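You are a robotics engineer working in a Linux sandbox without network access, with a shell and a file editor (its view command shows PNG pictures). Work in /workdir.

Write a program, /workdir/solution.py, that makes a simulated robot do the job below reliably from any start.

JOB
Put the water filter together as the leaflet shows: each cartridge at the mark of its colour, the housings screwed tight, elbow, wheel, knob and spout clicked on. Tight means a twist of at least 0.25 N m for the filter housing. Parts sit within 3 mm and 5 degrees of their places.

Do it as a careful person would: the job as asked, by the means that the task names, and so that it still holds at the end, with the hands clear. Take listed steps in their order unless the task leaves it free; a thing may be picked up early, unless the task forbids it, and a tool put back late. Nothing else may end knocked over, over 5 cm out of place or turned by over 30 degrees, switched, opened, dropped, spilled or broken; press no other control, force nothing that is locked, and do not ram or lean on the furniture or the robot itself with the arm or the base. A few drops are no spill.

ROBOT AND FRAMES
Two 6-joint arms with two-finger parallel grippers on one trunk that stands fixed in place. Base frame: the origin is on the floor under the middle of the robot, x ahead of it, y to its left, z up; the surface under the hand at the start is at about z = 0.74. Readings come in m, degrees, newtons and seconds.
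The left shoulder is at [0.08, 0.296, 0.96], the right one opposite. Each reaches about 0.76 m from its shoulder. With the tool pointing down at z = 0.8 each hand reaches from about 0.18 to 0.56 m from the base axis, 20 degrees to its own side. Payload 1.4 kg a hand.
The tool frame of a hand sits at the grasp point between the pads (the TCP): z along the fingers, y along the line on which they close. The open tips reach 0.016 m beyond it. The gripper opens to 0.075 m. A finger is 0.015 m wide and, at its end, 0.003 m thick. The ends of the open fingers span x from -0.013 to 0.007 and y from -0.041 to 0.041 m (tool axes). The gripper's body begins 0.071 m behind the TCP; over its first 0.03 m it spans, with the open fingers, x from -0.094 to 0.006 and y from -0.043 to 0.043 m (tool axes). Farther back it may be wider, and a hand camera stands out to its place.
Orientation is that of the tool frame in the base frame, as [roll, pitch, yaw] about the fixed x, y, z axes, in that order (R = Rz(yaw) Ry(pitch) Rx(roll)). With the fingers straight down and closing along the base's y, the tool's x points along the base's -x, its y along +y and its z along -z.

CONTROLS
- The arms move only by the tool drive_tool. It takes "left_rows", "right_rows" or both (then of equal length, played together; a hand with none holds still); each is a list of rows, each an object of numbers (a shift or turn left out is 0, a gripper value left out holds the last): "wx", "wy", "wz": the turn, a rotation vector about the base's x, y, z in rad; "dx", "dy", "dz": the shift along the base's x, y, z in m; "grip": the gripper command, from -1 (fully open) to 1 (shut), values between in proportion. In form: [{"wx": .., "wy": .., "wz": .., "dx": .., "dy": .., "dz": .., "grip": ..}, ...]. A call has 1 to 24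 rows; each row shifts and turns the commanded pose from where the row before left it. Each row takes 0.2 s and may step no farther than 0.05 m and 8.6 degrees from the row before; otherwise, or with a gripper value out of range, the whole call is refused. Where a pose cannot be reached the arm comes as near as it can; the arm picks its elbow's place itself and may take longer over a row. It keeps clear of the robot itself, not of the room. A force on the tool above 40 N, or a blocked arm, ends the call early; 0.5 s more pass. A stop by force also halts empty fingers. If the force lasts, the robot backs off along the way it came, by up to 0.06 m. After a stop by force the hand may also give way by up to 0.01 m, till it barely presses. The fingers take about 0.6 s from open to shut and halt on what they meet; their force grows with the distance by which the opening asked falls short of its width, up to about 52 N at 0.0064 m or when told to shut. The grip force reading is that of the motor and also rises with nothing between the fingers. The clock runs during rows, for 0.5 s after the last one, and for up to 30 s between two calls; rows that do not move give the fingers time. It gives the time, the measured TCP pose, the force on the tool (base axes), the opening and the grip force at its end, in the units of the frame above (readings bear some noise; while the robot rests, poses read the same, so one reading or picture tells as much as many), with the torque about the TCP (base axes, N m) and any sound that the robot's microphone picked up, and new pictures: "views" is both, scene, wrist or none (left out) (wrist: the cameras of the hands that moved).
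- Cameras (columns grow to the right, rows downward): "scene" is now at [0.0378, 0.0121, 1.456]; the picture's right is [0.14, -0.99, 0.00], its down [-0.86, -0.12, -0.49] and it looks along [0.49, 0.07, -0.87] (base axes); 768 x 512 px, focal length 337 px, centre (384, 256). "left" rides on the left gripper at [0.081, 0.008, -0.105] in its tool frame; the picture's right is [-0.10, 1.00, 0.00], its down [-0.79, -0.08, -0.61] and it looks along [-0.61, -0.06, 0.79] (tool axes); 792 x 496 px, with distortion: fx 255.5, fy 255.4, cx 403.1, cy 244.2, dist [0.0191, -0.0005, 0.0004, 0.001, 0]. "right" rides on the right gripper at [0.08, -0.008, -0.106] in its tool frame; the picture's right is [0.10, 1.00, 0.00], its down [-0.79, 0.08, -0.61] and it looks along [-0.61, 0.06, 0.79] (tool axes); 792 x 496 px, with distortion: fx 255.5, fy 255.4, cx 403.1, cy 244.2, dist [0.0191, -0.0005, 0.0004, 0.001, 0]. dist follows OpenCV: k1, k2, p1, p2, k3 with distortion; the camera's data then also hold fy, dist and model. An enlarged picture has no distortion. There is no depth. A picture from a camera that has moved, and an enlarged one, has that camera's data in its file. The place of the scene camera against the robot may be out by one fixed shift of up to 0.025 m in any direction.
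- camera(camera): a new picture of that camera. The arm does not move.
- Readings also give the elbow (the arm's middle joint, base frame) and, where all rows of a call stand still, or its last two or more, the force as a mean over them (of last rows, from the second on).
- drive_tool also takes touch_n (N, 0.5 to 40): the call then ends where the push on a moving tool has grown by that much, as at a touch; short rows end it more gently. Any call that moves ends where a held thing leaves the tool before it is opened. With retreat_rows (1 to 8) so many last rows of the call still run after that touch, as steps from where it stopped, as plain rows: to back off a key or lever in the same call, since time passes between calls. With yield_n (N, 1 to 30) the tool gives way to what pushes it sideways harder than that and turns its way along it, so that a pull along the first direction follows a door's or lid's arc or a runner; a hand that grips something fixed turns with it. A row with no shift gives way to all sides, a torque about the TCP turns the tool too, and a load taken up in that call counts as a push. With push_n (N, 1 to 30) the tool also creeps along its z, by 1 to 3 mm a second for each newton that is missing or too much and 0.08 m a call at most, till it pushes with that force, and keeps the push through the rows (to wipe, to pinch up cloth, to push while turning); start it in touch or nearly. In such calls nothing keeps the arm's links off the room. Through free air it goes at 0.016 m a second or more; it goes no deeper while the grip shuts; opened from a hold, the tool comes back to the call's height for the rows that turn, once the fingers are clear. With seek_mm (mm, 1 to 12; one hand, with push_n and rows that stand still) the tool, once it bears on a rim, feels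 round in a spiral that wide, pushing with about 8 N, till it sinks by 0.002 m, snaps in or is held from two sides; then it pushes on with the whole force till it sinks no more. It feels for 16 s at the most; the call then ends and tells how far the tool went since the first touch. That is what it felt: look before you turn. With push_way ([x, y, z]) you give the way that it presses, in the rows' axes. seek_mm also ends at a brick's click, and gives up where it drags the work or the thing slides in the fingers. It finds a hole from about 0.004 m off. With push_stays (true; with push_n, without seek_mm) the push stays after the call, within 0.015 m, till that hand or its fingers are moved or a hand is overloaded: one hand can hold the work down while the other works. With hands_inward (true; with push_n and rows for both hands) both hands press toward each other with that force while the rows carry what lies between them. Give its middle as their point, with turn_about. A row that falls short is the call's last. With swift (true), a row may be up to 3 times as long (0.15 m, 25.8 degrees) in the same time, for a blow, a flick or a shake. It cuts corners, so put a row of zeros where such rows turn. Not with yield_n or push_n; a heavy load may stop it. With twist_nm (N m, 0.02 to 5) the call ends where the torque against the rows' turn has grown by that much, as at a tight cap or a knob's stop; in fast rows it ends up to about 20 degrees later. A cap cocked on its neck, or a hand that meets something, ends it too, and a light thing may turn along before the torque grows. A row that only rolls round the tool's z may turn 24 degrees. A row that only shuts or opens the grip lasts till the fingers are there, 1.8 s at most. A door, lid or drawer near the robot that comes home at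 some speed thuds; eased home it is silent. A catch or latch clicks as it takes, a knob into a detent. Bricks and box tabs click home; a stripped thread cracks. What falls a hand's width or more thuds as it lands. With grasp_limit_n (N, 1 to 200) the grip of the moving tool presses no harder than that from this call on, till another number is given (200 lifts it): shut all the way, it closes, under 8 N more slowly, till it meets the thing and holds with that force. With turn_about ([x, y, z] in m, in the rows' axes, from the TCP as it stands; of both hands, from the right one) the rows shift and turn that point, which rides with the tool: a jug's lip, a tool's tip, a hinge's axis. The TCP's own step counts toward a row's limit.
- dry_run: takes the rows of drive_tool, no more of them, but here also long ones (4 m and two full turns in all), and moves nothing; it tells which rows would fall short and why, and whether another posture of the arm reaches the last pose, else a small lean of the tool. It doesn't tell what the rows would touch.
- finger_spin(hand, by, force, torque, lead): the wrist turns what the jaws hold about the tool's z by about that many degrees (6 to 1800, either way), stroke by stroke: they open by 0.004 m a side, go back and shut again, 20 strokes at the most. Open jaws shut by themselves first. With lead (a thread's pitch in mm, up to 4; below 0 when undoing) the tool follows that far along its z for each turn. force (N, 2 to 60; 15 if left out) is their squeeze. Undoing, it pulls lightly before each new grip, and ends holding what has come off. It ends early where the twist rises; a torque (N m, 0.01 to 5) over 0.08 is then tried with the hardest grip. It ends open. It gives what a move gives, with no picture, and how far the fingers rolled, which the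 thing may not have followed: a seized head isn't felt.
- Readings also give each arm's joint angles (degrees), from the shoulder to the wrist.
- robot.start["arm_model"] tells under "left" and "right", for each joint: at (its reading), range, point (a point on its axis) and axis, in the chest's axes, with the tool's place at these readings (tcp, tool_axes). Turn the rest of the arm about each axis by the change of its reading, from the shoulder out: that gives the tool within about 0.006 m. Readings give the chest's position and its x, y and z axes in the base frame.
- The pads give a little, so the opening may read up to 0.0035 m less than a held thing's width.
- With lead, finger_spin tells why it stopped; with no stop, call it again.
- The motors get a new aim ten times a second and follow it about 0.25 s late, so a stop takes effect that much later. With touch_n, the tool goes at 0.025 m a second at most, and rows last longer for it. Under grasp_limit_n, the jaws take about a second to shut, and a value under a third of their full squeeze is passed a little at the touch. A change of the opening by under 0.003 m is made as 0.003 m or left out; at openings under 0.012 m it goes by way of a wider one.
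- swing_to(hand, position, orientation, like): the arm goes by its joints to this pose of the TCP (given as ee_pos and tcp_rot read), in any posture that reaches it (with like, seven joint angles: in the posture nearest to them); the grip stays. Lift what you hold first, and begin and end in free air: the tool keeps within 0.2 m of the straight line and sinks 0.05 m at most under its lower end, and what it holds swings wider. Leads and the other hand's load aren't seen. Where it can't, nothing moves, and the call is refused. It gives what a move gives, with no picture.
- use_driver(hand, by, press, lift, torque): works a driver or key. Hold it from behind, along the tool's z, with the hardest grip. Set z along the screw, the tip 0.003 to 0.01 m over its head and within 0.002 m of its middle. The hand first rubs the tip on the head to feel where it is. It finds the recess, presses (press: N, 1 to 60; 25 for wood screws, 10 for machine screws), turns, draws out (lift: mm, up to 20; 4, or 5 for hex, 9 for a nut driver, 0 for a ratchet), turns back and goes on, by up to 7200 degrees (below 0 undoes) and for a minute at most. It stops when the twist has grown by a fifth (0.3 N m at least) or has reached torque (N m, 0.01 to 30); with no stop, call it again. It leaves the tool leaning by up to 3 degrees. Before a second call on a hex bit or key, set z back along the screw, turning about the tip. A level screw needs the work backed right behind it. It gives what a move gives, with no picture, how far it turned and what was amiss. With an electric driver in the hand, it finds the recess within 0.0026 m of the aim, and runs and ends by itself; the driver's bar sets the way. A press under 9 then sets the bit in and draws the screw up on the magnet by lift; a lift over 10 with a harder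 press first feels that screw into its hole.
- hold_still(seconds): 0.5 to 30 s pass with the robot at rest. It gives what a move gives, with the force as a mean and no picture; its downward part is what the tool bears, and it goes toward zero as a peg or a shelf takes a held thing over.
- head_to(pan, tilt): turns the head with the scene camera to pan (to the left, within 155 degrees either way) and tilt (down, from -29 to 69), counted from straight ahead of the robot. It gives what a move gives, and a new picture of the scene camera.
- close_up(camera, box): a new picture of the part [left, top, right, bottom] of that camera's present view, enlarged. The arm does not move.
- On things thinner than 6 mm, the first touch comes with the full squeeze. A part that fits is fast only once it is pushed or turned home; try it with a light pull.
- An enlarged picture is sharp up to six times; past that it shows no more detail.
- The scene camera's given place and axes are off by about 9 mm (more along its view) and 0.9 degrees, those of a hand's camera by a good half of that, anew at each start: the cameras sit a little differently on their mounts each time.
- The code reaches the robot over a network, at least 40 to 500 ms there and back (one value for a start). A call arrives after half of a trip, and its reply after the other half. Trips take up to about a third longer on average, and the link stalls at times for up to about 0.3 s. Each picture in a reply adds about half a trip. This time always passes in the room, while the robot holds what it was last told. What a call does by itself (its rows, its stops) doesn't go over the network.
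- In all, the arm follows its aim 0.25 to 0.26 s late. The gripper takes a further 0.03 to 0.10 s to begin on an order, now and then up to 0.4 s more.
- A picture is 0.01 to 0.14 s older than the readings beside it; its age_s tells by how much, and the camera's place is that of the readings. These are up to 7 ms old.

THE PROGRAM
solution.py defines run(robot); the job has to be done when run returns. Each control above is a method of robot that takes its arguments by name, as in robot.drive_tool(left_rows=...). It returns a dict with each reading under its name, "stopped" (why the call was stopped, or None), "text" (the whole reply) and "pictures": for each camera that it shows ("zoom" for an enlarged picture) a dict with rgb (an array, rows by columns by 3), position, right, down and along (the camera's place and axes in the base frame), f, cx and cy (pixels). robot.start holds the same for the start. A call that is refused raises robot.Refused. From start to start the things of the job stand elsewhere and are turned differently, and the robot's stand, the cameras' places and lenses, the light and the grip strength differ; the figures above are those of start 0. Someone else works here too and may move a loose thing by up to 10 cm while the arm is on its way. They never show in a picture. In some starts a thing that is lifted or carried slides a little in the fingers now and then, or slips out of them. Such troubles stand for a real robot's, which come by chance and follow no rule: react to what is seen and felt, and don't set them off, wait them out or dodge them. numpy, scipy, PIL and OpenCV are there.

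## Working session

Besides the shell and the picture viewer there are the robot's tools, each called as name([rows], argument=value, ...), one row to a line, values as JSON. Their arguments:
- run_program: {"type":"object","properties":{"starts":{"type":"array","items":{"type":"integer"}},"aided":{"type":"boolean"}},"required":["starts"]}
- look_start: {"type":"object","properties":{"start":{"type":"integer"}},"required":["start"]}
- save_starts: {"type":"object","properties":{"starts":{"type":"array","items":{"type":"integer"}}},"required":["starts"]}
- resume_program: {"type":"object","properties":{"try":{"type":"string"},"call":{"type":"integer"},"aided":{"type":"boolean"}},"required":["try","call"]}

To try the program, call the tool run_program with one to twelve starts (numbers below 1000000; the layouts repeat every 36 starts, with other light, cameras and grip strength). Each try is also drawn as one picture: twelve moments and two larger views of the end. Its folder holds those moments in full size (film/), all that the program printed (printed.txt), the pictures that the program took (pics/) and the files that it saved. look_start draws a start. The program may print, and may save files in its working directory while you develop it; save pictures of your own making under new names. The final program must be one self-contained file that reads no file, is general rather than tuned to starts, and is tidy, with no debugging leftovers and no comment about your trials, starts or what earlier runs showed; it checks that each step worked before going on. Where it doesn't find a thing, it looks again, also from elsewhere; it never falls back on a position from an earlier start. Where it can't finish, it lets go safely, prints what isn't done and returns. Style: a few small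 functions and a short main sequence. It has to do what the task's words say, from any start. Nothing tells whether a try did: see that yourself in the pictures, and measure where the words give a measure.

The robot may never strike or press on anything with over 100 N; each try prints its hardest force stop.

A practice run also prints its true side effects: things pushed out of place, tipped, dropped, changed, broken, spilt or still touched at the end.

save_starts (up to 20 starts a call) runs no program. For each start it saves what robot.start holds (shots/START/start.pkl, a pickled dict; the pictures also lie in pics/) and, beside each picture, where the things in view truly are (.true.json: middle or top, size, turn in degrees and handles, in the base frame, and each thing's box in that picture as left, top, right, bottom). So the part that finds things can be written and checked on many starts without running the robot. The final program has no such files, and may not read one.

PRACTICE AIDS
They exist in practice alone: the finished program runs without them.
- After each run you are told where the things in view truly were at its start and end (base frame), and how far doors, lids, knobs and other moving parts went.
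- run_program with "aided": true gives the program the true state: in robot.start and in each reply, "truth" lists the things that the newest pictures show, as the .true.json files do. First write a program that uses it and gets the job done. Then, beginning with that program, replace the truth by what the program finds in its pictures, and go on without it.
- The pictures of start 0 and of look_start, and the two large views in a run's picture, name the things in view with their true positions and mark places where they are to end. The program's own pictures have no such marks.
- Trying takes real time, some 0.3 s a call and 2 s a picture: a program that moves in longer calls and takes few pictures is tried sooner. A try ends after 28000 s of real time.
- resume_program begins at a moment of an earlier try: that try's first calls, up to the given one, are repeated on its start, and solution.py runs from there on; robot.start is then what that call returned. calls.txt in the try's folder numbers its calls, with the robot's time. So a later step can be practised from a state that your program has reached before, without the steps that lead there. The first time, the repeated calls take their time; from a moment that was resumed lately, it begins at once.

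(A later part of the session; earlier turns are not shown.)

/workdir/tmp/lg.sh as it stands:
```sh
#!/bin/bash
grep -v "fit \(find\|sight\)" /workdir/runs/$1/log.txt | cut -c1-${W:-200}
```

run_program(starts=[216,217,218,219,220,221,222,223,224,225])

```text
start 216: the program ran to its end; ended at 1792 s after 1190 calls; force stops 0; side effects: none; picture: runs/030_start216/film.png
truly, at the start (base frame, m): filter base middle [0.539, 0.163, 0.769], turned -102.0 degrees; sealing ring middle [0.361, 0.283, 0.756], turned -88.0 degrees; sediment cartridge middle [0.681, 0.314, 0.785], turned 174.0 degrees; sealing ring middle [0.363, 0.193, 0.756], turned -88.0 degrees; carbon cartridge middle [0.542, 0.433, 0.785], turned 151.0 degrees; sealing ring middle [0.366, 0.103, 0.756], turned -88.0 degrees; mineral cartridge middle [0.385, 0.499, 0.785], turned 166.0 degrees; filter housing middle [0.453, -0.138, 0.768], turned -99.0 degrees; filter housing middle [0.311, -0.211, 0.768], turned -63.0 degrees; filter housing middle [0.504, -0.37, 0.768], turned -15.0 degrees; inlet elbow middle [0.411, 0.426, 0.749], turned 93.0 degrees; month wheel middle [0.277, 0.304, 0.746], turned 21.0 degrees; flow knob middle [0.357, -0.065, 0.751], turned -175.0 degrees; swan neck spout middle [0.587, -0.16, 0.829], turned 11.0 degrees; seal rest middle [0.363, 0.193, 0.747], turned -88.0 degrees; spout block middle [0.579, -0.118, 0.757], turned -79.0 degrees
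truly, at the end (base frame, m): filter base middle [0.539, 0.163, 0.769], turned -102.0 degrees; sealing ring middle [0.56, 0.261, 0.777], turned 8.0 degrees; sediment cartridge middle [0.559, 0.261, 0.82], turned -173.0 degrees; sealing ring middle [0.542, 0.177, 0.777], turned -7.0 degrees; carbon cartridge middle [0.542, 0.178, 0.82], turned 123.0 degrees; sealing ring middle [0.525, 0.095, 0.777], turned -7.0 degrees; mineral cartridge middle [0.524, 0.095, 0.82], turned 103.0 degrees; filter housing middle [0.56, 0.261, 0.839], turned 171.0 degrees; filter housing middle [0.542, 0.178, 0.839], turned -141.0 degrees; filter housing middle [0.524, 0.095, 0.839], turned 79.0 degrees; inlet elbow middle [0.603, 0.331, 0.792], turned -102.0 degrees; month wheel middle [0.547, 0.335, 0.782], turned 132.0 degrees; flow knob middle [0.478, 0.012, 0.786], turned -170.0 degrees; swan neck spout middle [0.498, 0.008, 0.86], turned -102.0 degrees
The water filter is put together. setbacks 1

start 217: the program ran to its end; ended at 1801 s after 1135 calls; force stops 0; side effects: none; picture: runs/030_start217/film.png
truly, at the start (base frame, m): filter base middle [0.595, 0.123, 0.769], turned 99.0 degrees; sealing ring middle [0.423, 0.207, 0.756], turned -94.0 degrees; sediment cartridge middle [0.402, 0.329, 0.785], turned 64.0 degrees; sealing ring middle [0.417, 0.117, 0.756], turned -94.0 degrees; carbon cartridge middle [0.606, 0.408, 0.785], turned -69.0 degrees; sealing ring middle [0.411, 0.027, 0.756], turned -94.0 degrees; mineral cartridge middle [0.359, 0.534, 0.785], turned 111.0 degrees; filter housing middle [0.419, -0.092, 0.768], turned -11.0 degrees; filter housing middle [0.314, -0.239, 0.768], turned 95.0 degrees; filter housing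 middle [0.465, -0.211, 0.768], turned 91.0 degrees; inlet elbow middle [0.357, 0.401, 0.749], turned 28.0 degrees; month wheel middle [0.319, 0.3, 0.746], turned -91.0 degrees; flow knob middle [0.319, 0.057, 0.751], turned 145.0 degrees; swan neck spout middle [0.586, -0.245, 0.829], turned 9.0 degrees; seal rest middle [0.417, 0.117, 0.747], turned -94.0 degrees; spout block middle [0.58, -0.204, 0.757], turned -81.0 degrees
truly, at the end (base frame, m): filter base middle [0.595, 0.123, 0.769], turned 99.0 degrees; sealing ring middle [0.584, 0.191, 0.777], turned -93.0 degrees; sediment cartridge middle [0.611, 0.024, 0.82], turned 31.0 degrees; sealing ring middle [0.597, 0.107, 0.777], turned -111.0 degrees; carbon cartridge middle [0.597, 0.109, 0.82], turned -109.0 degrees; sealing ring middle [0.61, 0.025, 0.777], turned -107.0 degrees; mineral cartridge middle [0.583, 0.192, 0.82], turned 61.0 degrees; filter housing middle [0.584, 0.192, 0.839], turned -164.0 degrees; filter housing middle [0.611, 0.024, 0.839], turned -164.0 degrees; filter housing middle [0.597, 0.108, 0.839], turned -150.0 degrees; inlet elbow middle [0.596, -0.056, 0.792], turned 103.0 degrees; month wheel middle [0.649, -0.041, 0.782], turned -160.0 degrees; flow knob middle [0.597, 0.285, 0.786], turned -174.0 degrees; swan neck spout middle [0.577, 0.282, 0.86], turned 100.0 degrees
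The water filter is put together. setbacks 0

start 218: the program ran to its end; ended at 1908 s after 1216 calls; force stops 0; side effects: none; picture: runs/030_start218/film.png
truly, at the start (base frame, m): filter base middle [0.534, 0.142, 0.769], turned -84.0 degrees; sealing ring middle [0.381, 0.18, 0.756], turned -88.0 degrees; sediment cartridge middle [0.497, 0.436, 0.785], turned -1.0 degrees; sealing ring middle [0.383, 0.09, 0.756], turned -88.0 degrees; carbon cartridge middle [0.616, 0.415, 0.785], turned -62.0 degrees; sealing ring middle [0.386, 0.0, 0.756], turned -88.0 degrees; mineral cartridge middle [0.445, 0.558, 0.785], turned 61.0 degrees; filter housing middle [0.485, -0.13, 0.768], turned 165.0 degrees; filter housing middle [0.325, -0.348, 0.768], turned 163.0 degrees; filter housing middle [0.548, -0.315, 0.768], turned 140.0 degrees; inlet elbow middle [0.359, 0.351, 0.749], turned 9.0 degrees; month wheel middle [0.402, 0.269, 0.746], turned 48.0 degrees; flow knob middle [0.317, 0.035, 0.751], turned -40.0 degrees; swan neck spout middle [0.656, -0.209, 0.829], turned 21.0 degrees; seal rest middle [0.383, 0.09, 0.747], turned -88.0 degrees
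truly, at the end (base frame, m): filter base middle [0.535, 0.143, 0.769], turned -84.0 degrees; sealing ring middle [0.524, 0.241, 0.777], turned -7.0 degrees; sediment cartridge middle [0.525, 0.242, 0.82], turned -26.0 degrees; sealing ring middle [0.534, 0.157, 0.777], turned -96.0 degrees; carbon cartridge middle [0.532, 0.158, 0.82], turned -87.0 degrees; sealing ring middle [0.541, 0.073, 0.777], turned -115.0 degrees; mineral cartridge middle [0.541, 0.073, 0.82], turned 4.0 degrees; filter housing middle [0.525, 0.242, 0.839], turned 103.0 degrees; filter housing middle [0.542, 0.073, 0.839], turned -149.0 degrees; filter housing middle [0.533, 0.157, 0.839], turned -17.0 degrees; inlet elbow middle [0.545, 0.322, 0.792], turned -85.0 degrees; month wheel middle [0.49, 0.309, 0.782], turned 70.0 degrees; flow knob middle [0.523, -0.019, 0.786], turned -63.0 degrees; swan neck spout middle [0.543, -0.016, 0.86], turned -86.0 degrees
The water filter is put together. setbacks 0

start 219: the program ran to its end; ended at 2020 s after 1158 calls; force stops 0; side effects: none; picture: runs/030_start219/film.png
truly, at the start (base frame, m): filter base middle [0.534, -0.054, 0.769], turned -90.0 degrees; sealing ring middle [0.321, 0.057, 0.756], turned -102.0 degrees; sediment cartridge middle [0.398, 0.162, 0.785], turned -159.0 degrees; sealing ring middle [0.303, -0.031, 0.756], turned -102.0 degrees; carbon cartridge middle [0.658, 0.319, 0.785], turned 18.0 degrees; sealing ring middle [0.285, -0.119, 0.756], turned -102.0 degrees; mineral cartridge middle [0.434, 0.369, 0.785], turned 78.0 degrees; filter housing middle [0.475, -0.373, 0.768], turned 94.0 degrees; filter housing middle [0.256, -0.481, 0.768], turned 69.0 degrees; filter housing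 middle [0.5, -0.515, 0.768], turned -9.0 degrees; inlet elbow middle [0.435, 0.301, 0.749], turned 80.0 degrees; month wheel middle [0.381, 0.269, 0.746], turned -148.0 degrees; flow knob middle [0.314, -0.235, 0.751], turned -50.0 degrees; swan neck spout middle [0.617, -0.413, 0.829], turned 25.0 degrees; seal rest middle [0.303, -0.031, 0.747], turned -102.0 degrees
truly, at the end (base frame, m): filter base middle [0.533, -0.054, 0.769], turned -90.0 degrees; sealing ring middle [0.533, 0.046, 0.777], turned -134.0 degrees; sediment cartridge middle [0.533, 0.045, 0.82], turned -160.0 degrees; sealing ring middle [0.534, -0.039, 0.777], turned -149.0 degrees; carbon cartridge middle [0.533, -0.039, 0.82], turned -27.0 degrees; sealing ring middle [0.532, -0.124, 0.777], turned -52.0 degrees; mineral cartridge middle [0.532, -0.124, 0.82], turned 32.0 degrees; filter housing middle [0.533, 0.046, 0.839], turned -173.0 degrees; filter housing middle [0.533, -0.124, 0.839], turned -172.0 degrees; filter housing middle [0.533, -0.039, 0.839], turned -158.0 degrees; inlet elbow middle [0.562, 0.123, 0.792], turned -90.0 degrees; month wheel middle [0.506, 0.116, 0.782], turned -77.0 degrees; flow knob middle [0.505, -0.214, 0.786], turned -67.0 degrees; swan neck spout middle [0.525, -0.214, 0.86], turned -91.0 degrees
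The water filter is put together. setbacks 0

start 220: the program ran to its end; ended at 1683 s after 1258 calls; force stops 0; side effects: none; picture: runs/030_start220/film.png
truly, at the start (base frame, m): filter base middle [0.487, 0.159, 0.769], turned -93.0 degrees; sealing ring middle [0.243, 0.209, 0.756], turned -92.0 degrees; sediment cartridge middle [0.465, 0.428, 0.785], turned -130.0 degrees; sealing ring middle [0.24, 0.119, 0.756], turned -92.0 degrees; carbon cartridge middle [0.364, 0.493, 0.785], turned 157.0 degrees; sealing ring middle [0.237, 0.029, 0.756], turned -92.0 degrees; mineral cartridge middle [0.366, 0.569, 0.785], turned -3.0 degrees; filter housing middle [0.368, -0.03, 0.8], turned -95.0 degrees; filter housing middle [0.271, -0.291, 0.768], turned -176.0 degrees; filter housing middle [0.275, -0.171, 0.768], turned 149.0 degrees; inlet elbow middle [0.349, 0.272, 0.749], turned -138.0 degrees; month wheel middle [0.324, 0.372, 0.746], turned -90.0 degrees; flow knob middle [0.293, -0.066, 0.751], turned -48.0 degrees; swan neck spout middle [0.548, -0.218, 0.829], turned 36.0 degrees; seal rest middle [0.24, 0.119, 0.747], turned -92.0 degrees; spout block middle [0.523, -0.184, 0.757], turned -54.0 degrees
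truly, at the end (base frame, m): filter base middle [0.487, 0.159, 0.769], turned -93.0 degrees; sealing ring middle [0.493, 0.258, 0.777], turned 16.0 degrees; sediment cartridge middle [0.492, 0.258, 0.82], turned -146.0 degrees; sealing ring middle [0.488, 0.173, 0.777], turned 39.0 degrees; carbon cartridge middle [0.487, 0.173, 0.82], turned 95.0 degrees; sealing ring middle [0.482, 0.089, 0.777], turned 44.0 degrees; mineral cartridge middle [0.482, 0.089, 0.82], turned -79.0 degrees; filter housing middle [0.493, 0.258, 0.839], turned -65.0 degrees; filter housing middle [0.483, 0.089, 0.839], turned -148.0 degrees; filter housing middle [0.488, 0.174, 0.839], turned -154.0 degrees; inlet elbow middle [0.525, 0.334, 0.792], turned -93.0 degrees; month wheel middle [0.469, 0.33, 0.782], turned -49.0 degrees; flow knob middle [0.45, 0.0, 0.786], turned -26.0 degrees; swan neck spout middle [0.47, 0.002, 0.86], turned -98.0 degrees
The water filter is put together. setbacks 2

start 221: the program ran to its end; ended at 1580 s after 1193 calls; force stops 0; side effects: none; picture: runs/030_start221/film.png
truly, at the start (base frame, m): filter base middle [0.591, -0.002, 0.769], turned -75.0 degrees; sealing ring middle [0.407, 0.125, 0.756], turned -92.0 degrees; sediment cartridge middle [0.698, 0.33, 0.785], turned -166.0 degrees; sealing ring middle [0.404, 0.035, 0.756], turned -92.0 degrees; carbon cartridge middle [0.688, 0.443, 0.785], turned -141.0 degrees; sealing ring middle [0.4, -0.055, 0.756], turned -92.0 degrees; mineral cartridge middle [0.478, 0.399, 0.785], turned -86.0 degrees; filter housing middle [0.542, -0.295, 0.8], turned -87.0 degrees; filter housing middle [0.38, -0.418, 0.768], turned -161.0 degrees; filter housing middle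 [0.51, -0.431, 0.768], turned -70.0 degrees; inlet elbow middle [0.65, 0.269, 0.749], turned -35.0 degrees; month wheel middle [0.436, 0.317, 0.746], turned 10.0 degrees; flow knob middle [0.397, -0.254, 0.751], turned -50.0 degrees; swan neck spout middle [0.646, -0.32, 0.829], turned -36.0 degrees; seal rest middle [0.404, 0.035, 0.747], turned -92.0 degrees; spout block middle [0.671, -0.286, 0.757], turned -126.0 degrees
truly, at the end (base frame, m): filter base middle [0.591, -0.002, 0.769], turned -75.0 degrees; sealing ring middle [0.567, 0.095, 0.777], turned -105.0 degrees; sediment cartridge middle [0.567, 0.095, 0.82], turned 162.0 degrees; sealing ring middle [0.587, 0.013, 0.777], turned -120.0 degrees; carbon cartridge middle [0.588, 0.013, 0.82], turned 177.0 degrees; sealing ring middle [0.609, -0.07, 0.777], turned -76.0 degrees; mineral cartridge middle [0.609, -0.069, 0.82], turned -132.0 degrees; filter housing middle [0.566, 0.095, 0.839], turned -80.0 degrees; filter housing middle [0.609, -0.069, 0.839], turned -174.0 degrees; filter housing middle [0.588, 0.013, 0.839], turned -174.0 degrees; inlet elbow middle [0.574, 0.177, 0.792], turned -75.0 degrees; month wheel middle [0.521, 0.156, 0.782], turned -19.0 degrees; flow knob middle [0.604, -0.163, 0.786], turned -36.0 degrees; swan neck spout middle [0.621, -0.163, 0.86], turned -71.0 degrees
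Stopped: no hand gets at the spout.
Not mounted: spout setbacks 7

start 222: the program ran to its end; ended at 1436 s after 1080 calls; force stops 0; side effects: none; picture: runs/030_start222/film.png
truly, at the start (base frame, m): filter base middle [0.567, 0.006, 0.769], turned 85.0 degrees; sealing ring middle [0.377, 0.051, 0.756], turned -85.0 degrees; sediment cartridge middle [0.733, 0.173, 0.785], turned -127.0 degrees; sealing ring middle [0.385, -0.039, 0.756], turned -85.0 degrees; carbon cartridge middle [0.684, 0.353, 0.785], turned 49.0 degrees; sealing ring middle [0.393, -0.129, 0.756], turned -85.0 degrees; mineral cartridge middle [0.462, 0.311, 0.785], turned -146.0 degrees; filter housing middle [0.647, -0.254, 0.8], turned -94.0 degrees; filter housing middle [0.363, -0.488, 0.768], turned -62.0 degrees; filter housing middle [0.469, -0.555, 0.768], turned 104.0 degrees; inlet elbow middle [0.59, 0.298, 0.749], turned 162.0 degrees; month wheel middle [0.406, 0.141, 0.746], turned 159.0 degrees; flow knob middle [0.361, -0.267, 0.751], turned -81.0 degrees; swan neck spout middle [0.63, -0.386, 0.829], turned 6.0 degrees; seal rest middle [0.385, -0.039, 0.747], turned -85.0 degrees; spout block middle [0.626, -0.344, 0.757], turned -84.0 degrees
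truly, at the end (base frame, m): filter base middle [0.567, 0.006, 0.769], turned 85.0 degrees; sealing ring middle [0.574, 0.075, 0.777], turned -109.0 degrees; sediment cartridge middle [0.557, -0.093, 0.82], turned -133.0 degrees; sealing ring middle [0.567, -0.009, 0.777], turned -65.0 degrees; carbon cartridge middle [0.565, -0.009, 0.82], turned 22.0 degrees; sealing ring middle [0.557, -0.093, 0.777], turned -70.0 degrees; mineral cartridge middle [0.573, 0.076, 0.82], turned -168.0 degrees; filter housing middle [0.573, 0.076, 0.839], turned -62.0 degrees; filter housing middle [0.566, -0.009, 0.839], turned 167.0 degrees; filter housing middle [0.558, -0.094, 0.839], turned -103.0 degrees; inlet elbow middle [0.523, -0.168, 0.792], turned 89.0 degrees; month wheel middle [0.58, -0.166, 0.782], turned 166.0 degrees; flow knob middle [0.609, 0.163, 0.786], turned -43.0 degrees; swan neck spout middle [0.589, 0.164, 0.86], turned 84.0 degrees
The water filter is put together. setbacks 0

start 223: the program ran to its end; ended at 1430 s after 1053 calls; force stops 0; side effects: none; picture: runs/030_start223/film.png
truly, at the start (base frame, m): filter base middle [0.56, -0.023, 0.769], turned 87.0 degrees; sealing ring middle [0.373, 0.073, 0.756], turned -96.0 degrees; sediment cartridge middle [0.589, 0.25, 0.785], turned -45.0 degrees; sealing ring middle [0.364, -0.017, 0.756], turned -96.0 degrees; carbon cartridge middle [0.609, 0.385, 0.785], turned 173.0 degrees; sealing ring middle [0.354, -0.106, 0.756], turned -96.0 degrees; mineral cartridge middle [0.508, 0.267, 0.785], turned -164.0 degrees; filter housing middle [0.408, -0.269, 0.768], turned -39.0 degrees; filter housing middle [0.285, -0.438, 0.768], turned -30.0 degrees; filter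 housing middle [0.455, -0.414, 0.768], turned -7.0 degrees; inlet elbow middle [0.406, 0.164, 0.749], turned 85.0 degrees; month wheel middle [0.257, 0.235, 0.746], turned -152.0 degrees; flow knob middle [0.273, -0.147, 0.751], turned 32.0 degrees; swan neck spout middle [0.606, -0.359, 0.829], turned 15.0 degrees; seal rest middle [0.364, -0.017, 0.747], turned -96.0 degrees; spout block middle [0.595, -0.318, 0.757], turned -75.0 degrees
truly, at the end (base frame, m): filter base middle [0.56, -0.023, 0.769], turned 87.0 degrees; sealing ring middle [0.562, 0.047, 0.777], turned -107.0 degrees; sediment cartridge middle [0.555, -0.122, 0.82], turned -77.0 degrees; sealing ring middle [0.558, -0.038, 0.777], turned -62.0 degrees; carbon cartridge middle [0.559, -0.038, 0.82], turned 136.0 degrees; sealing ring middle [0.555, -0.122, 0.777], turned -79.0 degrees; mineral cartridge middle [0.562, 0.047, 0.82], turned 156.0 degrees; filter housing middle [0.563, 0.047, 0.839], turned -176.0 degrees; filter housing middle [0.555, -0.123, 0.839], turned -177.0 degrees; filter housing middle [0.559, -0.038, 0.839], turned 167.0 degrees; inlet elbow middle [0.524, -0.199, 0.792], turned 91.0 degrees; month wheel middle [0.58, -0.194, 0.782], turned -165.0 degrees; flow knob middle [0.595, 0.136, 0.786], turned 90.0 degrees; swan neck spout middle [0.574, 0.136, 0.86], turned 86.0 degrees
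The water filter is put together. setbacks 0

start 224: the program ran to its end; ended at 2243 s after 1258 calls; force stops 0; side effects: none; picture: runs/030_start224/film.png
truly, at the start (base frame, m): filter base middle [0.454, 0.112, 0.769], turned -91.0 degrees; sealing ring middle [0.288, 0.146, 0.756], turned -87.0 degrees; sediment cartridge middle [0.528, 0.389, 0.785], turned 20.0 degrees; sealing ring middle [0.293, 0.056, 0.756], turned -87.0 degrees; carbon cartridge middle [0.51, 0.452, 0.785], turned -101.0 degrees; sealing ring middle [0.299, -0.034, 0.756], turned -87.0 degrees; mineral cartridge middle [0.337, 0.492, 0.785], turned -54.0 degrees; filter housing middle [0.33, -0.175, 0.768], turned -80.0 degrees; filter housing middle [0.343, -0.363, 0.768], turned -125.0 degrees; filter housing middle [0.503, -0.213, 0.768], turned 103.0 degrees; inlet elbow middle [0.4, 0.496, 0.749], turned -6.0 degrees; month wheel middle [0.304, 0.308, 0.746], turned -1.0 degrees; flow knob middle [0.26, -0.175, 0.751], turned 91.0 degrees; swan neck spout middle [0.626, -0.181, 0.829], turned -33.0 degrees; seal rest middle [0.293, 0.056, 0.747], turned -87.0 degrees
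truly, at the end (base frame, m): filter base middle [0.454, 0.112, 0.769], turned -91.0 degrees; sealing ring middle [0.456, 0.211, 0.777], turned -86.0 degrees; sediment cartridge middle [0.455, 0.211, 0.82], turned -11.0 degrees; sealing ring middle [0.453, 0.127, 0.777], turned -64.0 degrees; carbon cartridge middle [0.454, 0.126, 0.82], turned -149.0 degrees; sealing ring middle [0.452, 0.041, 0.777], turned -109.0 degrees; mineral cartridge middle [0.453, 0.041, 0.82], turned 147.0 degrees; filter housing middle [0.455, 0.212, 0.839], turned -175.0 degrees; filter housing middle [0.452, 0.042, 0.839], turned -143.0 degrees; filter housing middle [0.454, 0.127, 0.839], turned -114.0 degrees; inlet elbow middle [0.484, 0.288, 0.792], turned -90.0 degrees; month wheel middle [0.428, 0.282, 0.782], turned 60.0 degrees; flow knob middle [0.423, -0.048, 0.786], turned 16.0 degrees; swan neck spout middle [0.446, -0.072, 0.86], turned -57.0 degrees
Stopped: the spout is out of reach.
Not mounted: spout setbacks 8

start 225: the program ran to its end; ended at 1466 s after 1116 calls; force stops 0; side effects: none; picture: runs/030_start225/film.png
truly, at the start (base frame, m): filter base middle [0.55, 0.118, 0.769], turned 74.0 degrees; sealing ring middle [0.361, 0.193, 0.756], turned -89.0 degrees; sediment cartridge middle [0.627, 0.376, 0.785], turned -123.0 degrees; sealing ring middle [0.363, 0.104, 0.756], turned -89.0 degrees; carbon cartridge middle [0.565, 0.435, 0.785], turned 1.0 degrees; sealing ring middle [0.365, 0.014, 0.756], turned -89.0 degrees; mineral cartridge middle [0.497, 0.545, 0.785], turned 140.0 degrees; filter housing middle [0.354, -0.13, 0.768], turned 105.0 degrees; filter housing middle [0.352, -0.283, 0.768], turned -72.0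 degrees; filter housing middle [0.499, -0.268, 0.8], turned -96.0 degrees; inlet elbow middle [0.431, 0.464, 0.749], turned 160.0 degrees; month wheel middle [0.327, 0.319, 0.746], turned -59.0 degrees; flow knob middle [0.298, -0.003, 0.751], turned -2.0 degrees; swan neck spout middle [0.678, -0.205, 0.829], turned 31.0 degrees; seal rest middle [0.363, 0.104, 0.747], turned -89.0 degrees
truly, at the end (base frame, m): filter base middle [0.55, 0.118, 0.769], turned 74.0 degrees; sealing ring middle [0.568, 0.186, 0.777], turned -90.0 degrees; sediment cartridge middle [0.522, 0.022, 0.82], turned 173.0 degrees; sealing ring middle [0.546, 0.103, 0.777], turned -106.0 degrees; carbon cartridge middle [0.545, 0.104, 0.82], turned -29.0 degrees; sealing ring middle [0.522, 0.023, 0.777], turned -61.0 degrees; mineral cartridge middle [0.568, 0.186, 0.82], turned 97.0 degrees; filter housing middle [0.569, 0.186, 0.839], turned 96.0 degrees; filter housing middle [0.546, 0.104, 0.839], turned -142.0 degrees; filter housing middle [0.523, 0.022, 0.839], turned -84.0 degrees; inlet elbow middle [0.475, -0.045, 0.792], turned 78.0 degrees; month wheel middle [0.531, -0.053, 0.782], turned -118.0 degrees; flow knob middle [0.62, 0.265, 0.786], turned 43.0 degrees; swan neck spout middle [0.601, 0.273, 0.86], turned 78.0 degrees
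The water filter is put together. setbacks 0
```

```bash
cd /workdir; ls runs/030_start216 | grep -v "^f0\|^f1\|^ck"; for s in 216 217 218 219 220 221 222 223 224 225; do echo "== $s"; grep "SETBACK\|shifted\|gone\|blocked\|pop\|crack\|thud\|push down" runs/030_start$s/log.txt | cut -c1-210; done
```

```text
calls.txt
cell.pkl
film
film.png
log.pkl
log.txt
pics
printed.txt
solution.py
== 216
[3 11s] gone [] [] ['base', 'leaflet', 'seal rest', 'spout block', 'ring', 'ring', 'ring', 'housing', 'housing', 'housing', 'white cartridge', 'black cartridge', 'green cartridge', 'wheel', 'knob', 'spout', 'el
[696 1005s] SETBACK Setback('the housing is not where it was') ['persist', 'mount', 'screw', 'stand', 'fetch', 'pick', 'take', 'approach', 'look']
[710 1013s] gone ['housing'] ['housing'] []
[879 1328s] gone ['base'] [] []
== 217
[3 11s] gone [] [] ['base', 'leaflet', 'seal rest', 'spout block', 'ring', 'ring', 'ring', 'housing', 'housing', 'housing', 'white cartridge', 'black cartridge', 'green cartridge', 'wheel', 'knob', 'spout', 'el
[212 268s] push down left h55 l30
[917 1448s]   !! drive_tool None {'heard': 'pop'}
[1008 1594s] gone ['spout'] [] []
== 218
[2 9s] gone [] [] ['base', 'leaflet', 'seal rest', 'spout block', 'ring', 'ring', 'ring', 'housing', 'housing', 'housing', 'white cartridge', 'black cartridge', 'green cartridge', 'wheel', 'knob', 'spout', 'elb
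[166 218s] push down left h64 l30
[183 241s] push down left h-94 l30
[240 312s] push down left h21 l30
== 219
[3 12s] gone [] [] ['base', 'leaflet', 'seal rest', 'spout block', 'ring', 'ring', 'ring', 'housing', 'housing', 'housing', 'white cartridge', 'black cartridge', 'green cartridge', 'wheel', 'knob', 'spout', 'el
[188 270s] gone ['spout'] [] []
[217 315s] push down right h66 l30
[232 333s] shifted seal rest [ 9.6   6.61 -0.21]
[246 355s] gone ['spout'] [] []
[305 442s] gone ['black cartridge'] [] []
== 220
[2 9s] gone [] [] ['base', 'leaflet', 'seal rest', 'spout block', 'ring', 'ring', 'ring', 'housing', 'housing', 'housing', 'white cartridge', 'black cartridge', 'green cartridge', 'wheel', 'knob', 'spout', 'elb
[132 160s] push down left h45 l0
[189 215s] push down left h-33 l30
[203 230s] push down left h-2 l30
[217 243s] push down left h4 l30
[275 295s] push down left h72 l0
[289 311s] push down left h72 l-0
[1105 1464s] SETBACK Setback('the spout is not where it was') ['persist', 'mount', 'plug', 'fetch', 'pick', 'take', 'approach', 'look']
[1125 1492s] SETBACK Setback('the spout is not where it was') ['persist', 'mount', 'plug', 'fetch', 'pick', 'take', 'approach', 'look']
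== 221
[2 9s] gone [] [] ['base', 'leaflet', 'seal rest', 'spout block', 'ring', 'ring', 'ring', 'housing', 'housing', 'housing', 'white cartridge', 'black cartridge', 'green cartridge', 'wheel', 'knob', 'spout', 'elb
[187 208s] gone ['black cartridge'] [] []
[290 310s] gone ['black cartridge'] [] []
[1145 1558s] SETBACK Setback('no hand gets at the spout') ['persist', 'mount', 'plug', 'take_again', 'best_hold']
[1154 1568s] shifted spout [-3.56 -2.08 -3.03]
[1154 1568s] SETBACK Setback('no hand gets at the spout') ['persist', 'mount', 'plug', 'take_again', 'best_hold']
[1161 1568s] shifted spout [-3.53 -2.05 -3.04]
[1161 1568s] SETBACK Setback('no hand gets at the spout') ['persist', 'mount', 'plug', 'take_again', 'best_hold']
[1168 1568s] shifted spout [-3.63 -2.02 -3.04]
[1168 1568s] SETBACK Setback('no hand gets at the spout') ['persist', 'mount', 'plug', 'take_again', 'best_hold']
[1175 1568s] shifted spout [-3.59 -1.98 -3.09]
[1175 1568s] SETBACK Setback('no hand gets at the spout') ['persist', 'mount', 'plug', 'take_again', 'best_hold']
[1182 1568s] shifted spout [-3.43 -2.05 -3.02]
[1182 1568s] SETBACK Setback('no hand gets at the spout') ['persist', 'mount', 'plug', 'take_again', 'best_hold']
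[1189 1568s] shifted spout [-3.56 -2.05 -3.01]
[1189 1568s] SETBACK Setback('no hand gets at the spout') ['persist', 'mount', 'plug', 'take_again', 'best_hold']
== 222
[2 9s] gone [] [] ['base', 'leaflet', 'seal rest', 'spout block', 'ring', 'ring', 'ring', 'housing', 'housing', 'housing', 'white cartridge', 'black cartridge', 'green cartridge', 'wheel', 'knob', 'spout', 'elb
[186 182s] gone ['spout'] [] []
[901 1197s]   !! drive_tool None {'heard': 'pop'}
== 223
[2 10s] gone [] [] ['base', 'leaflet', 'seal rest', 'spout block', 'ring', 'ring', 'ring', 'housing', 'housing', 'housing', 'white cartridge', 'black cartridge', 'green cartridge', 'wheel', 'knob', 'spout', 'el
[256 253s]   !! drive_tool stopped in row 2 (left hand): the arm was blocked; the commanded pose is now the measured one {}
[279 275s] gone ['black cartridge'] [] []
== 224
[2 11s] gone [] [] ['base', 'leaflet', 'seal rest', 'spout block', 'ring', 'ring', 'ring', 'housing', 'housing', 'housing', 'white cartridge', 'black cartridge', 'green cartridge', 'wheel', 'knob', 'spout', 'el
[234 328s] SETBACK Setback('the left arm was stopped: stopped in row 5 (left hand): the held thing left the tool; the commanded pose is now the measured one') ['persist', 'mount', 'plug', 'fetch', 'travel', 'fo
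[252 336s] gone [] [] ['green cartridge']
[1030 1733s] SETBACK Setback('the fingers missed the spout') ['persist', 'mount', 'plug', 'take_again', 'swivel', 'shut']
[1044 1751s] gone ['spout'] [] []
[1054 1777s] SETBACK Setback('the fingers missed the spout') ['persist', 'mount', 'plug', 'take_again', 'swivel', 'shut']
[1077 1820s] SETBACK Setback('the fingers missed the spout') ['persist', 'mount', 'plug', 'take_again', 'swivel', 'shut']
[1090 1838s] shifted spout [ 2.35 -4.9  -3.34]
[1100 1862s] SETBACK Setback('the fingers missed the spout') ['persist', 'mount', 'plug', 'take_again', 'swivel', 'shut']
[1114 1880s] gone ['spout'] ['spout'] []
[1142 1946s] SETBACK Setback('the spout is out of reach') ['persist', 'mount', 'plug', 'fetch', 'take', 'take']
[1150 1946s] gone ['spout'] ['spout'] []
[1178 2028s] SETBACK Setback('the spout is out of reach') ['persist', 'mount', 'plug', 'fetch', 'take', 'take']
[1186 2028s] gone ['spout'] ['spout'] []
[1254 2225s] SETBACK Setback('the spout is out of reach') ['persist', 'mount', 'plug', 'fetch', 'take', 'take']
== 225
[3 11s] gone [] [] ['base', 'leaflet', 'seal rest', 'spout block', 'ring', 'ring', 'ring', 'housing', 'housing', 'housing', 'white cartridge', 'black cartridge', 'green cartridge', 'wheel', 'knob', 'spout', 'el
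[879 1150s]   !! drive_tool stopped in row 1 (left hand): the arm was blocked; the commanded pose is now the measured one {}
[940 1221s] gone ['base'] [] []
```

```bash
cd /workdir && W=175 tmp/lg.sh 030_start217 | grep -v "fit strayed\|  down " | sed -n '/STEP 9/,/STEP 11/p' | cut -c1-175 | grep -v "  fit"; W=175 tmp/lg.sh 030_start222 | grep -v "  fit\|  down " | sed -n '/STEP 9/,/STEP 11/p'
```

```text
[868 1382s] === STEP 9 elbow
[875 1382s] take elbow left h-62 l-29 [ 7.25  0.   25.  ]
[886 1404s] gripped elbow 32.599999999999994 err [ 1.55 -1.38  0.15]
[889 1409s] bring True h8 l61 [ 0.61 -0.05  0.77]
[911 1440s] press 7.0 off [-1.11  0.63 -2.32] tilt [ 0.34  0.26 -0.34] F [ 0.7 -0.1  6.1] M [ 0.06 -0.04  0.01] w 32.6
[912 1441s] press 8.5 off [-1.36  1.17 -2.83] tilt [ 0.34  0.34 -0.31] F [ 0.8 -2.   9. ] M [ 0.03 -0.01 -0.01] w 32.6
[913 1442s] press 10.0 off [-1.63  1.85 -3.85] tilt [ 0.16  0.66 -0.45] F [ 1.2 -1.5  8.7] M [ 0.05 -0.04  0.01] w 32.6
[914 1444s] press 11.5 off [-2.    1.61 -4.1 ] tilt [ 0.09  1.07 -0.55] F [-1.6  0.   9.9] M [ 0.14 -0.02  0.03] w 32.6
[915 1445s] press 13.0 off [-1.45  0.96 -4.43] tilt [ 0.3   1.15 -0.52] F [-2.1  0.8 11.1] M [ 0.13 -0.03  0.06] w 32.6
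[916 1446s]   !! drive_tool None {'heard': 'snap'}
[916 1446s] press 14.5 off [-1.54  0.8  -5.05] tilt [ 0.5   1.1  -0.52] F [-4.2  2.6 11.5] M [0.19 0.16 0.13] w 32.6
[917 1448s]   !! drive_tool None {'heard': 'pop'}
[917 1448s] relaxed off [-1.45 -0.21  0.67] tilt [-0.14  0.85 -0.02] F [ 2.1 -2.6 -1.7] M [-0.02 -0.06 -0.04] w 32.6
[918 1449s]   !! drive_tool None {'heard': 'snap'}
[919 1452s] checkpoint 10 call 919
[919 1452s] === STEP 10 wheel
[926 1452s] take wheel left h2 l0 [0. 0. 8.]
[933 1480s] gripped wheel 26.599999999999998 err [-0.7  -0.56  0.35]
[936 1484s] bring False h-30 l-0 [0.34 0.14 0.74]
[954 1507s] take wheel right h60 l40 [0. 0. 8.]
[965 1534s] gripped wheel 26.599999999999998 err [-0.48  0.29 -0.28]
[968 1538s] bring True h24 l40 [ 0.66 -0.04  0.78]
[989 1567s] press 7.0 off [-0.06  0.58 -1.04] tilt [ 0.13  0.01 -0.08] F [1.5 0.3 7.3] M [ 0.01  0.   -0.01] w 26.6
[990 1568s] press 8.5 off [ 0.17  1.06 -1.64] tilt [ 0.2   0.12 -0.04] F [-2.3 -0.6  7.7] M [ 0.06 -0.05  0.  ] w 26.6
[991 1569s] press 10.0 off [-0.14  2.25 -2.93] tilt [0.22 0.04 0.02] F [-4.7 -2.6  9.2] M [ 0.05 -0.04 -0.01] w 26.6
[992 1570s] press 11.5 off [ 1.2   1.6  -2.44] tilt [0.13 0.01 0.12] F [-3.3 -1.4 11.2] M [ 0.03 -0.04 -0.01] w 26.6
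[993 1571s] press 13.0 off [-1.41  0.57 -2.23] tilt [ 0.11  0.08 -0.14] F [-1.8  0.  12.6] M [-0.02  0.   -0.06] w 26.6
[994 1572s] press 14.5 off [ 0.73  0.51 -2.84] tilt [0.02 0.05 0.06] F [-4.2 -1.2 14.6] M [ 0.02 -0.05  0.01] w 26.6
[995 1574s] press 16.0 off [ 1.55  0.51 -2.76] tilt [0.13 0.01 0.12] F [-5.5 -1.6 16. ] M [ 0.01 -0.01  0.01] w 26.6
[996 1575s] press 17.5 off [ 0.61  0.21 -3.23] tilt [-0.06 -0.05  0.02] F [-8.3 -4.4 16.5] M [ 0.04 -0.02  0.01] w 26.6
[997 1576s]   !! drive_tool None {'heard': 'snap'}
[997 1576s] press 19.0 off [ 2.72  0.79 -3.85] tilt [-0.06 -0.05  0.22] F [-11.3  -5.5  17.5] M [-0.02  0.04  0.02] w 26.6
[998 1578s] relaxed off [-1.68 -0.71 -0.08] tilt [-0.74  0.12 -0.09] F [-5.6 -2.9 -0.5] M [-0.16  0.04 -0.08] w 26.6
[1000 1582s] checkpoint 11 call 1000
[1000 1582s] === STEP 11 knob
[821 1089s] === STEP 9 elbow
[828 1089s] take elbow left h-18 l14 [ 0.  0. 17.]
[838 1121s] gripped elbow 33.2 err [-0.33  0.13 -0.34]
[841 1125s] bring False h0 l15 [0.39 0.34 0.75]
[859 1143s] take elbow left h90 l-28 [ 7.25  0.   25.  ]
[866 1156s] gripped elbow 32.599999999999994 err [ 0.24  0.13 -1.07]
[869 1160s] bring True h-5 l62 [ 0.53 -0.16  0.78]
[892 1187s] press 7.0 off [-2.79  0.62 -2.69] tilt [ 0.2   0.09 -0.92] F [ 3.2 -5.7  5. ] M [ 0.09 -0.07  0.  ] w 32.6
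[893 1188s] press 8.5 off [-2.6   0.94 -4.2 ] tilt [ 0.62  0.11 -0.9 ] F [ 2.4 -2.1  7.8] M [ 0.05 -0.09 -0.05] w 32.6
[894 1189s] press 10.0 off [-1.76  1.01 -5.6 ] tilt [ 0.21 -0.   -0.74] F [-1.9  0.5 10.4] M [ 0.12 -0.15  0.04] w 32.6
[895 1190s] press 11.5 off [-3.13  0.6  -4.57] tilt [ 0.37  0.28 -0.96] F [ 1.1 -2.3  9.2] M [ 0.23 -0.04  0.06] w 32.6
[896 1191s] press 13.0 off [-4.03  0.21 -5.17] tilt [ 0.36  0.79 -1.12] F [-4.3  5.  11.2] M [ 0.22 -0.03  0.06] w 32.6
[897 1192s] press 14.5 off [-3.26 -0.71 -5.39] tilt [ 0.47  0.83 -1.11] F [-4.8  3.6 12.7] M [ 0.22 -0.08  0.12] w 32.6
[898 1193s] press 16.0 off [-4.38 -0.59 -5.23] tilt [ 0.65  0.92 -1.08] F [-3.8  2.7 14.4] M [0.34 0.   0.14] w 32.6
[899 1194s] press 17.5 off [-4.14 -0.59 -5.72] tilt [ 0.74  0.95 -0.97] F [-7.1  6.9 14.4] M [0.33 0.04 0.12] w 32.6
[900 1194s]   !! drive_tool None {'heard': 'snap'}
[900 1194s] press 19.0 off [-3.44 -0.61 -7.07] tilt [ 0.76  0.86 -0.89] F [-8.   5.1 17. ] M [ 0.41 -0.11  0.12] w 32.6
[901 1197s]   !! drive_tool None {'heard': 'pop'}
[901 1197s] relaxed off [-0.26 -2.29  0.03] tilt [-0.36  0.12 -0.32] F [ 1.2 -1.2  0.4] M [ 0.   -0.07  0.03] w 32.6
[902 1198s]   !! drive_tool None {'heard': 'snap'}
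[903 1200s] checkpoint 10 call 903
[903 1200s] === STEP 10 wheel
[909 1200s] take wheel right h62 l41 [0. 0. 8.]
[922 1231s] gripped wheel 26.599999999999998 err [-0.93 -0.42  0.82]
[925 1235s] bring True h70 l40 [ 0.58 -0.16  0.78]
[948 1258s] press 7.0 off [-1.63 -0.76 -0.95] tilt [-0.3  -0.05 -0.32] F [-0.1  0.   6.8] M [ 0.04 -0.01 -0.01] w 26.6
[949 1259s] press 8.5 off [-1.28  0.02 -1.34] tilt [-0.16 -0.09 -0.19] F [-0.5  0.8  6.3] M [ 0.03  0.   -0.02] w 26.6
[950 1260s] press 10.0 off [-1.14  0.11 -1.45] tilt [-0.28  0.05 -0.12] F [3.9 0.7 9.7] M [0.06 0.08 0.01] w 26.6
[951 1261s] press 11.5 off [-1.53  0.94 -2.34] tilt [-0.03  0.09 -0.32] F [ 0.4  1.1 10.9] M [0.05 0.02 0.05] w 26.6
[952 1262s] press 13.0 off [-1.7   1.32 -2.64] tilt [ 0.24  0.22 -0.33] F [ 1.4  0.5 12. ] M [ 0.07 -0.02  0.03] w 26.6
[953 1262s] press 14.5 off [-2.32  2.12 -3.42] tilt [ 0.36  0.38 -0.16] F [-0.4 -0.4 13.2] M [ 0.06 -0.07  0.01] w 26.6
[954 1263s]   !! drive_tool None {'heard': 'snap'}
[954 1263s] press 16.0 off [-3.37  1.49 -4.63] tilt [ 0.29  0.4  -0.32] F [ 1.5  1.4 13.9] M [ 0.05  0.14 -0.04] w 26.6
[955 1266s] relaxed off [ 0.32 -0.59  0.15] tilt [ 0.03 -0.24 -0.2 ] F [-1.5  0.3 -0.9] M [ 0.06 -0.1   0.01] w 26.6
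[957 1269s] checkpoint 11 call 957
[957 1269s] === STEP 11 knob
```

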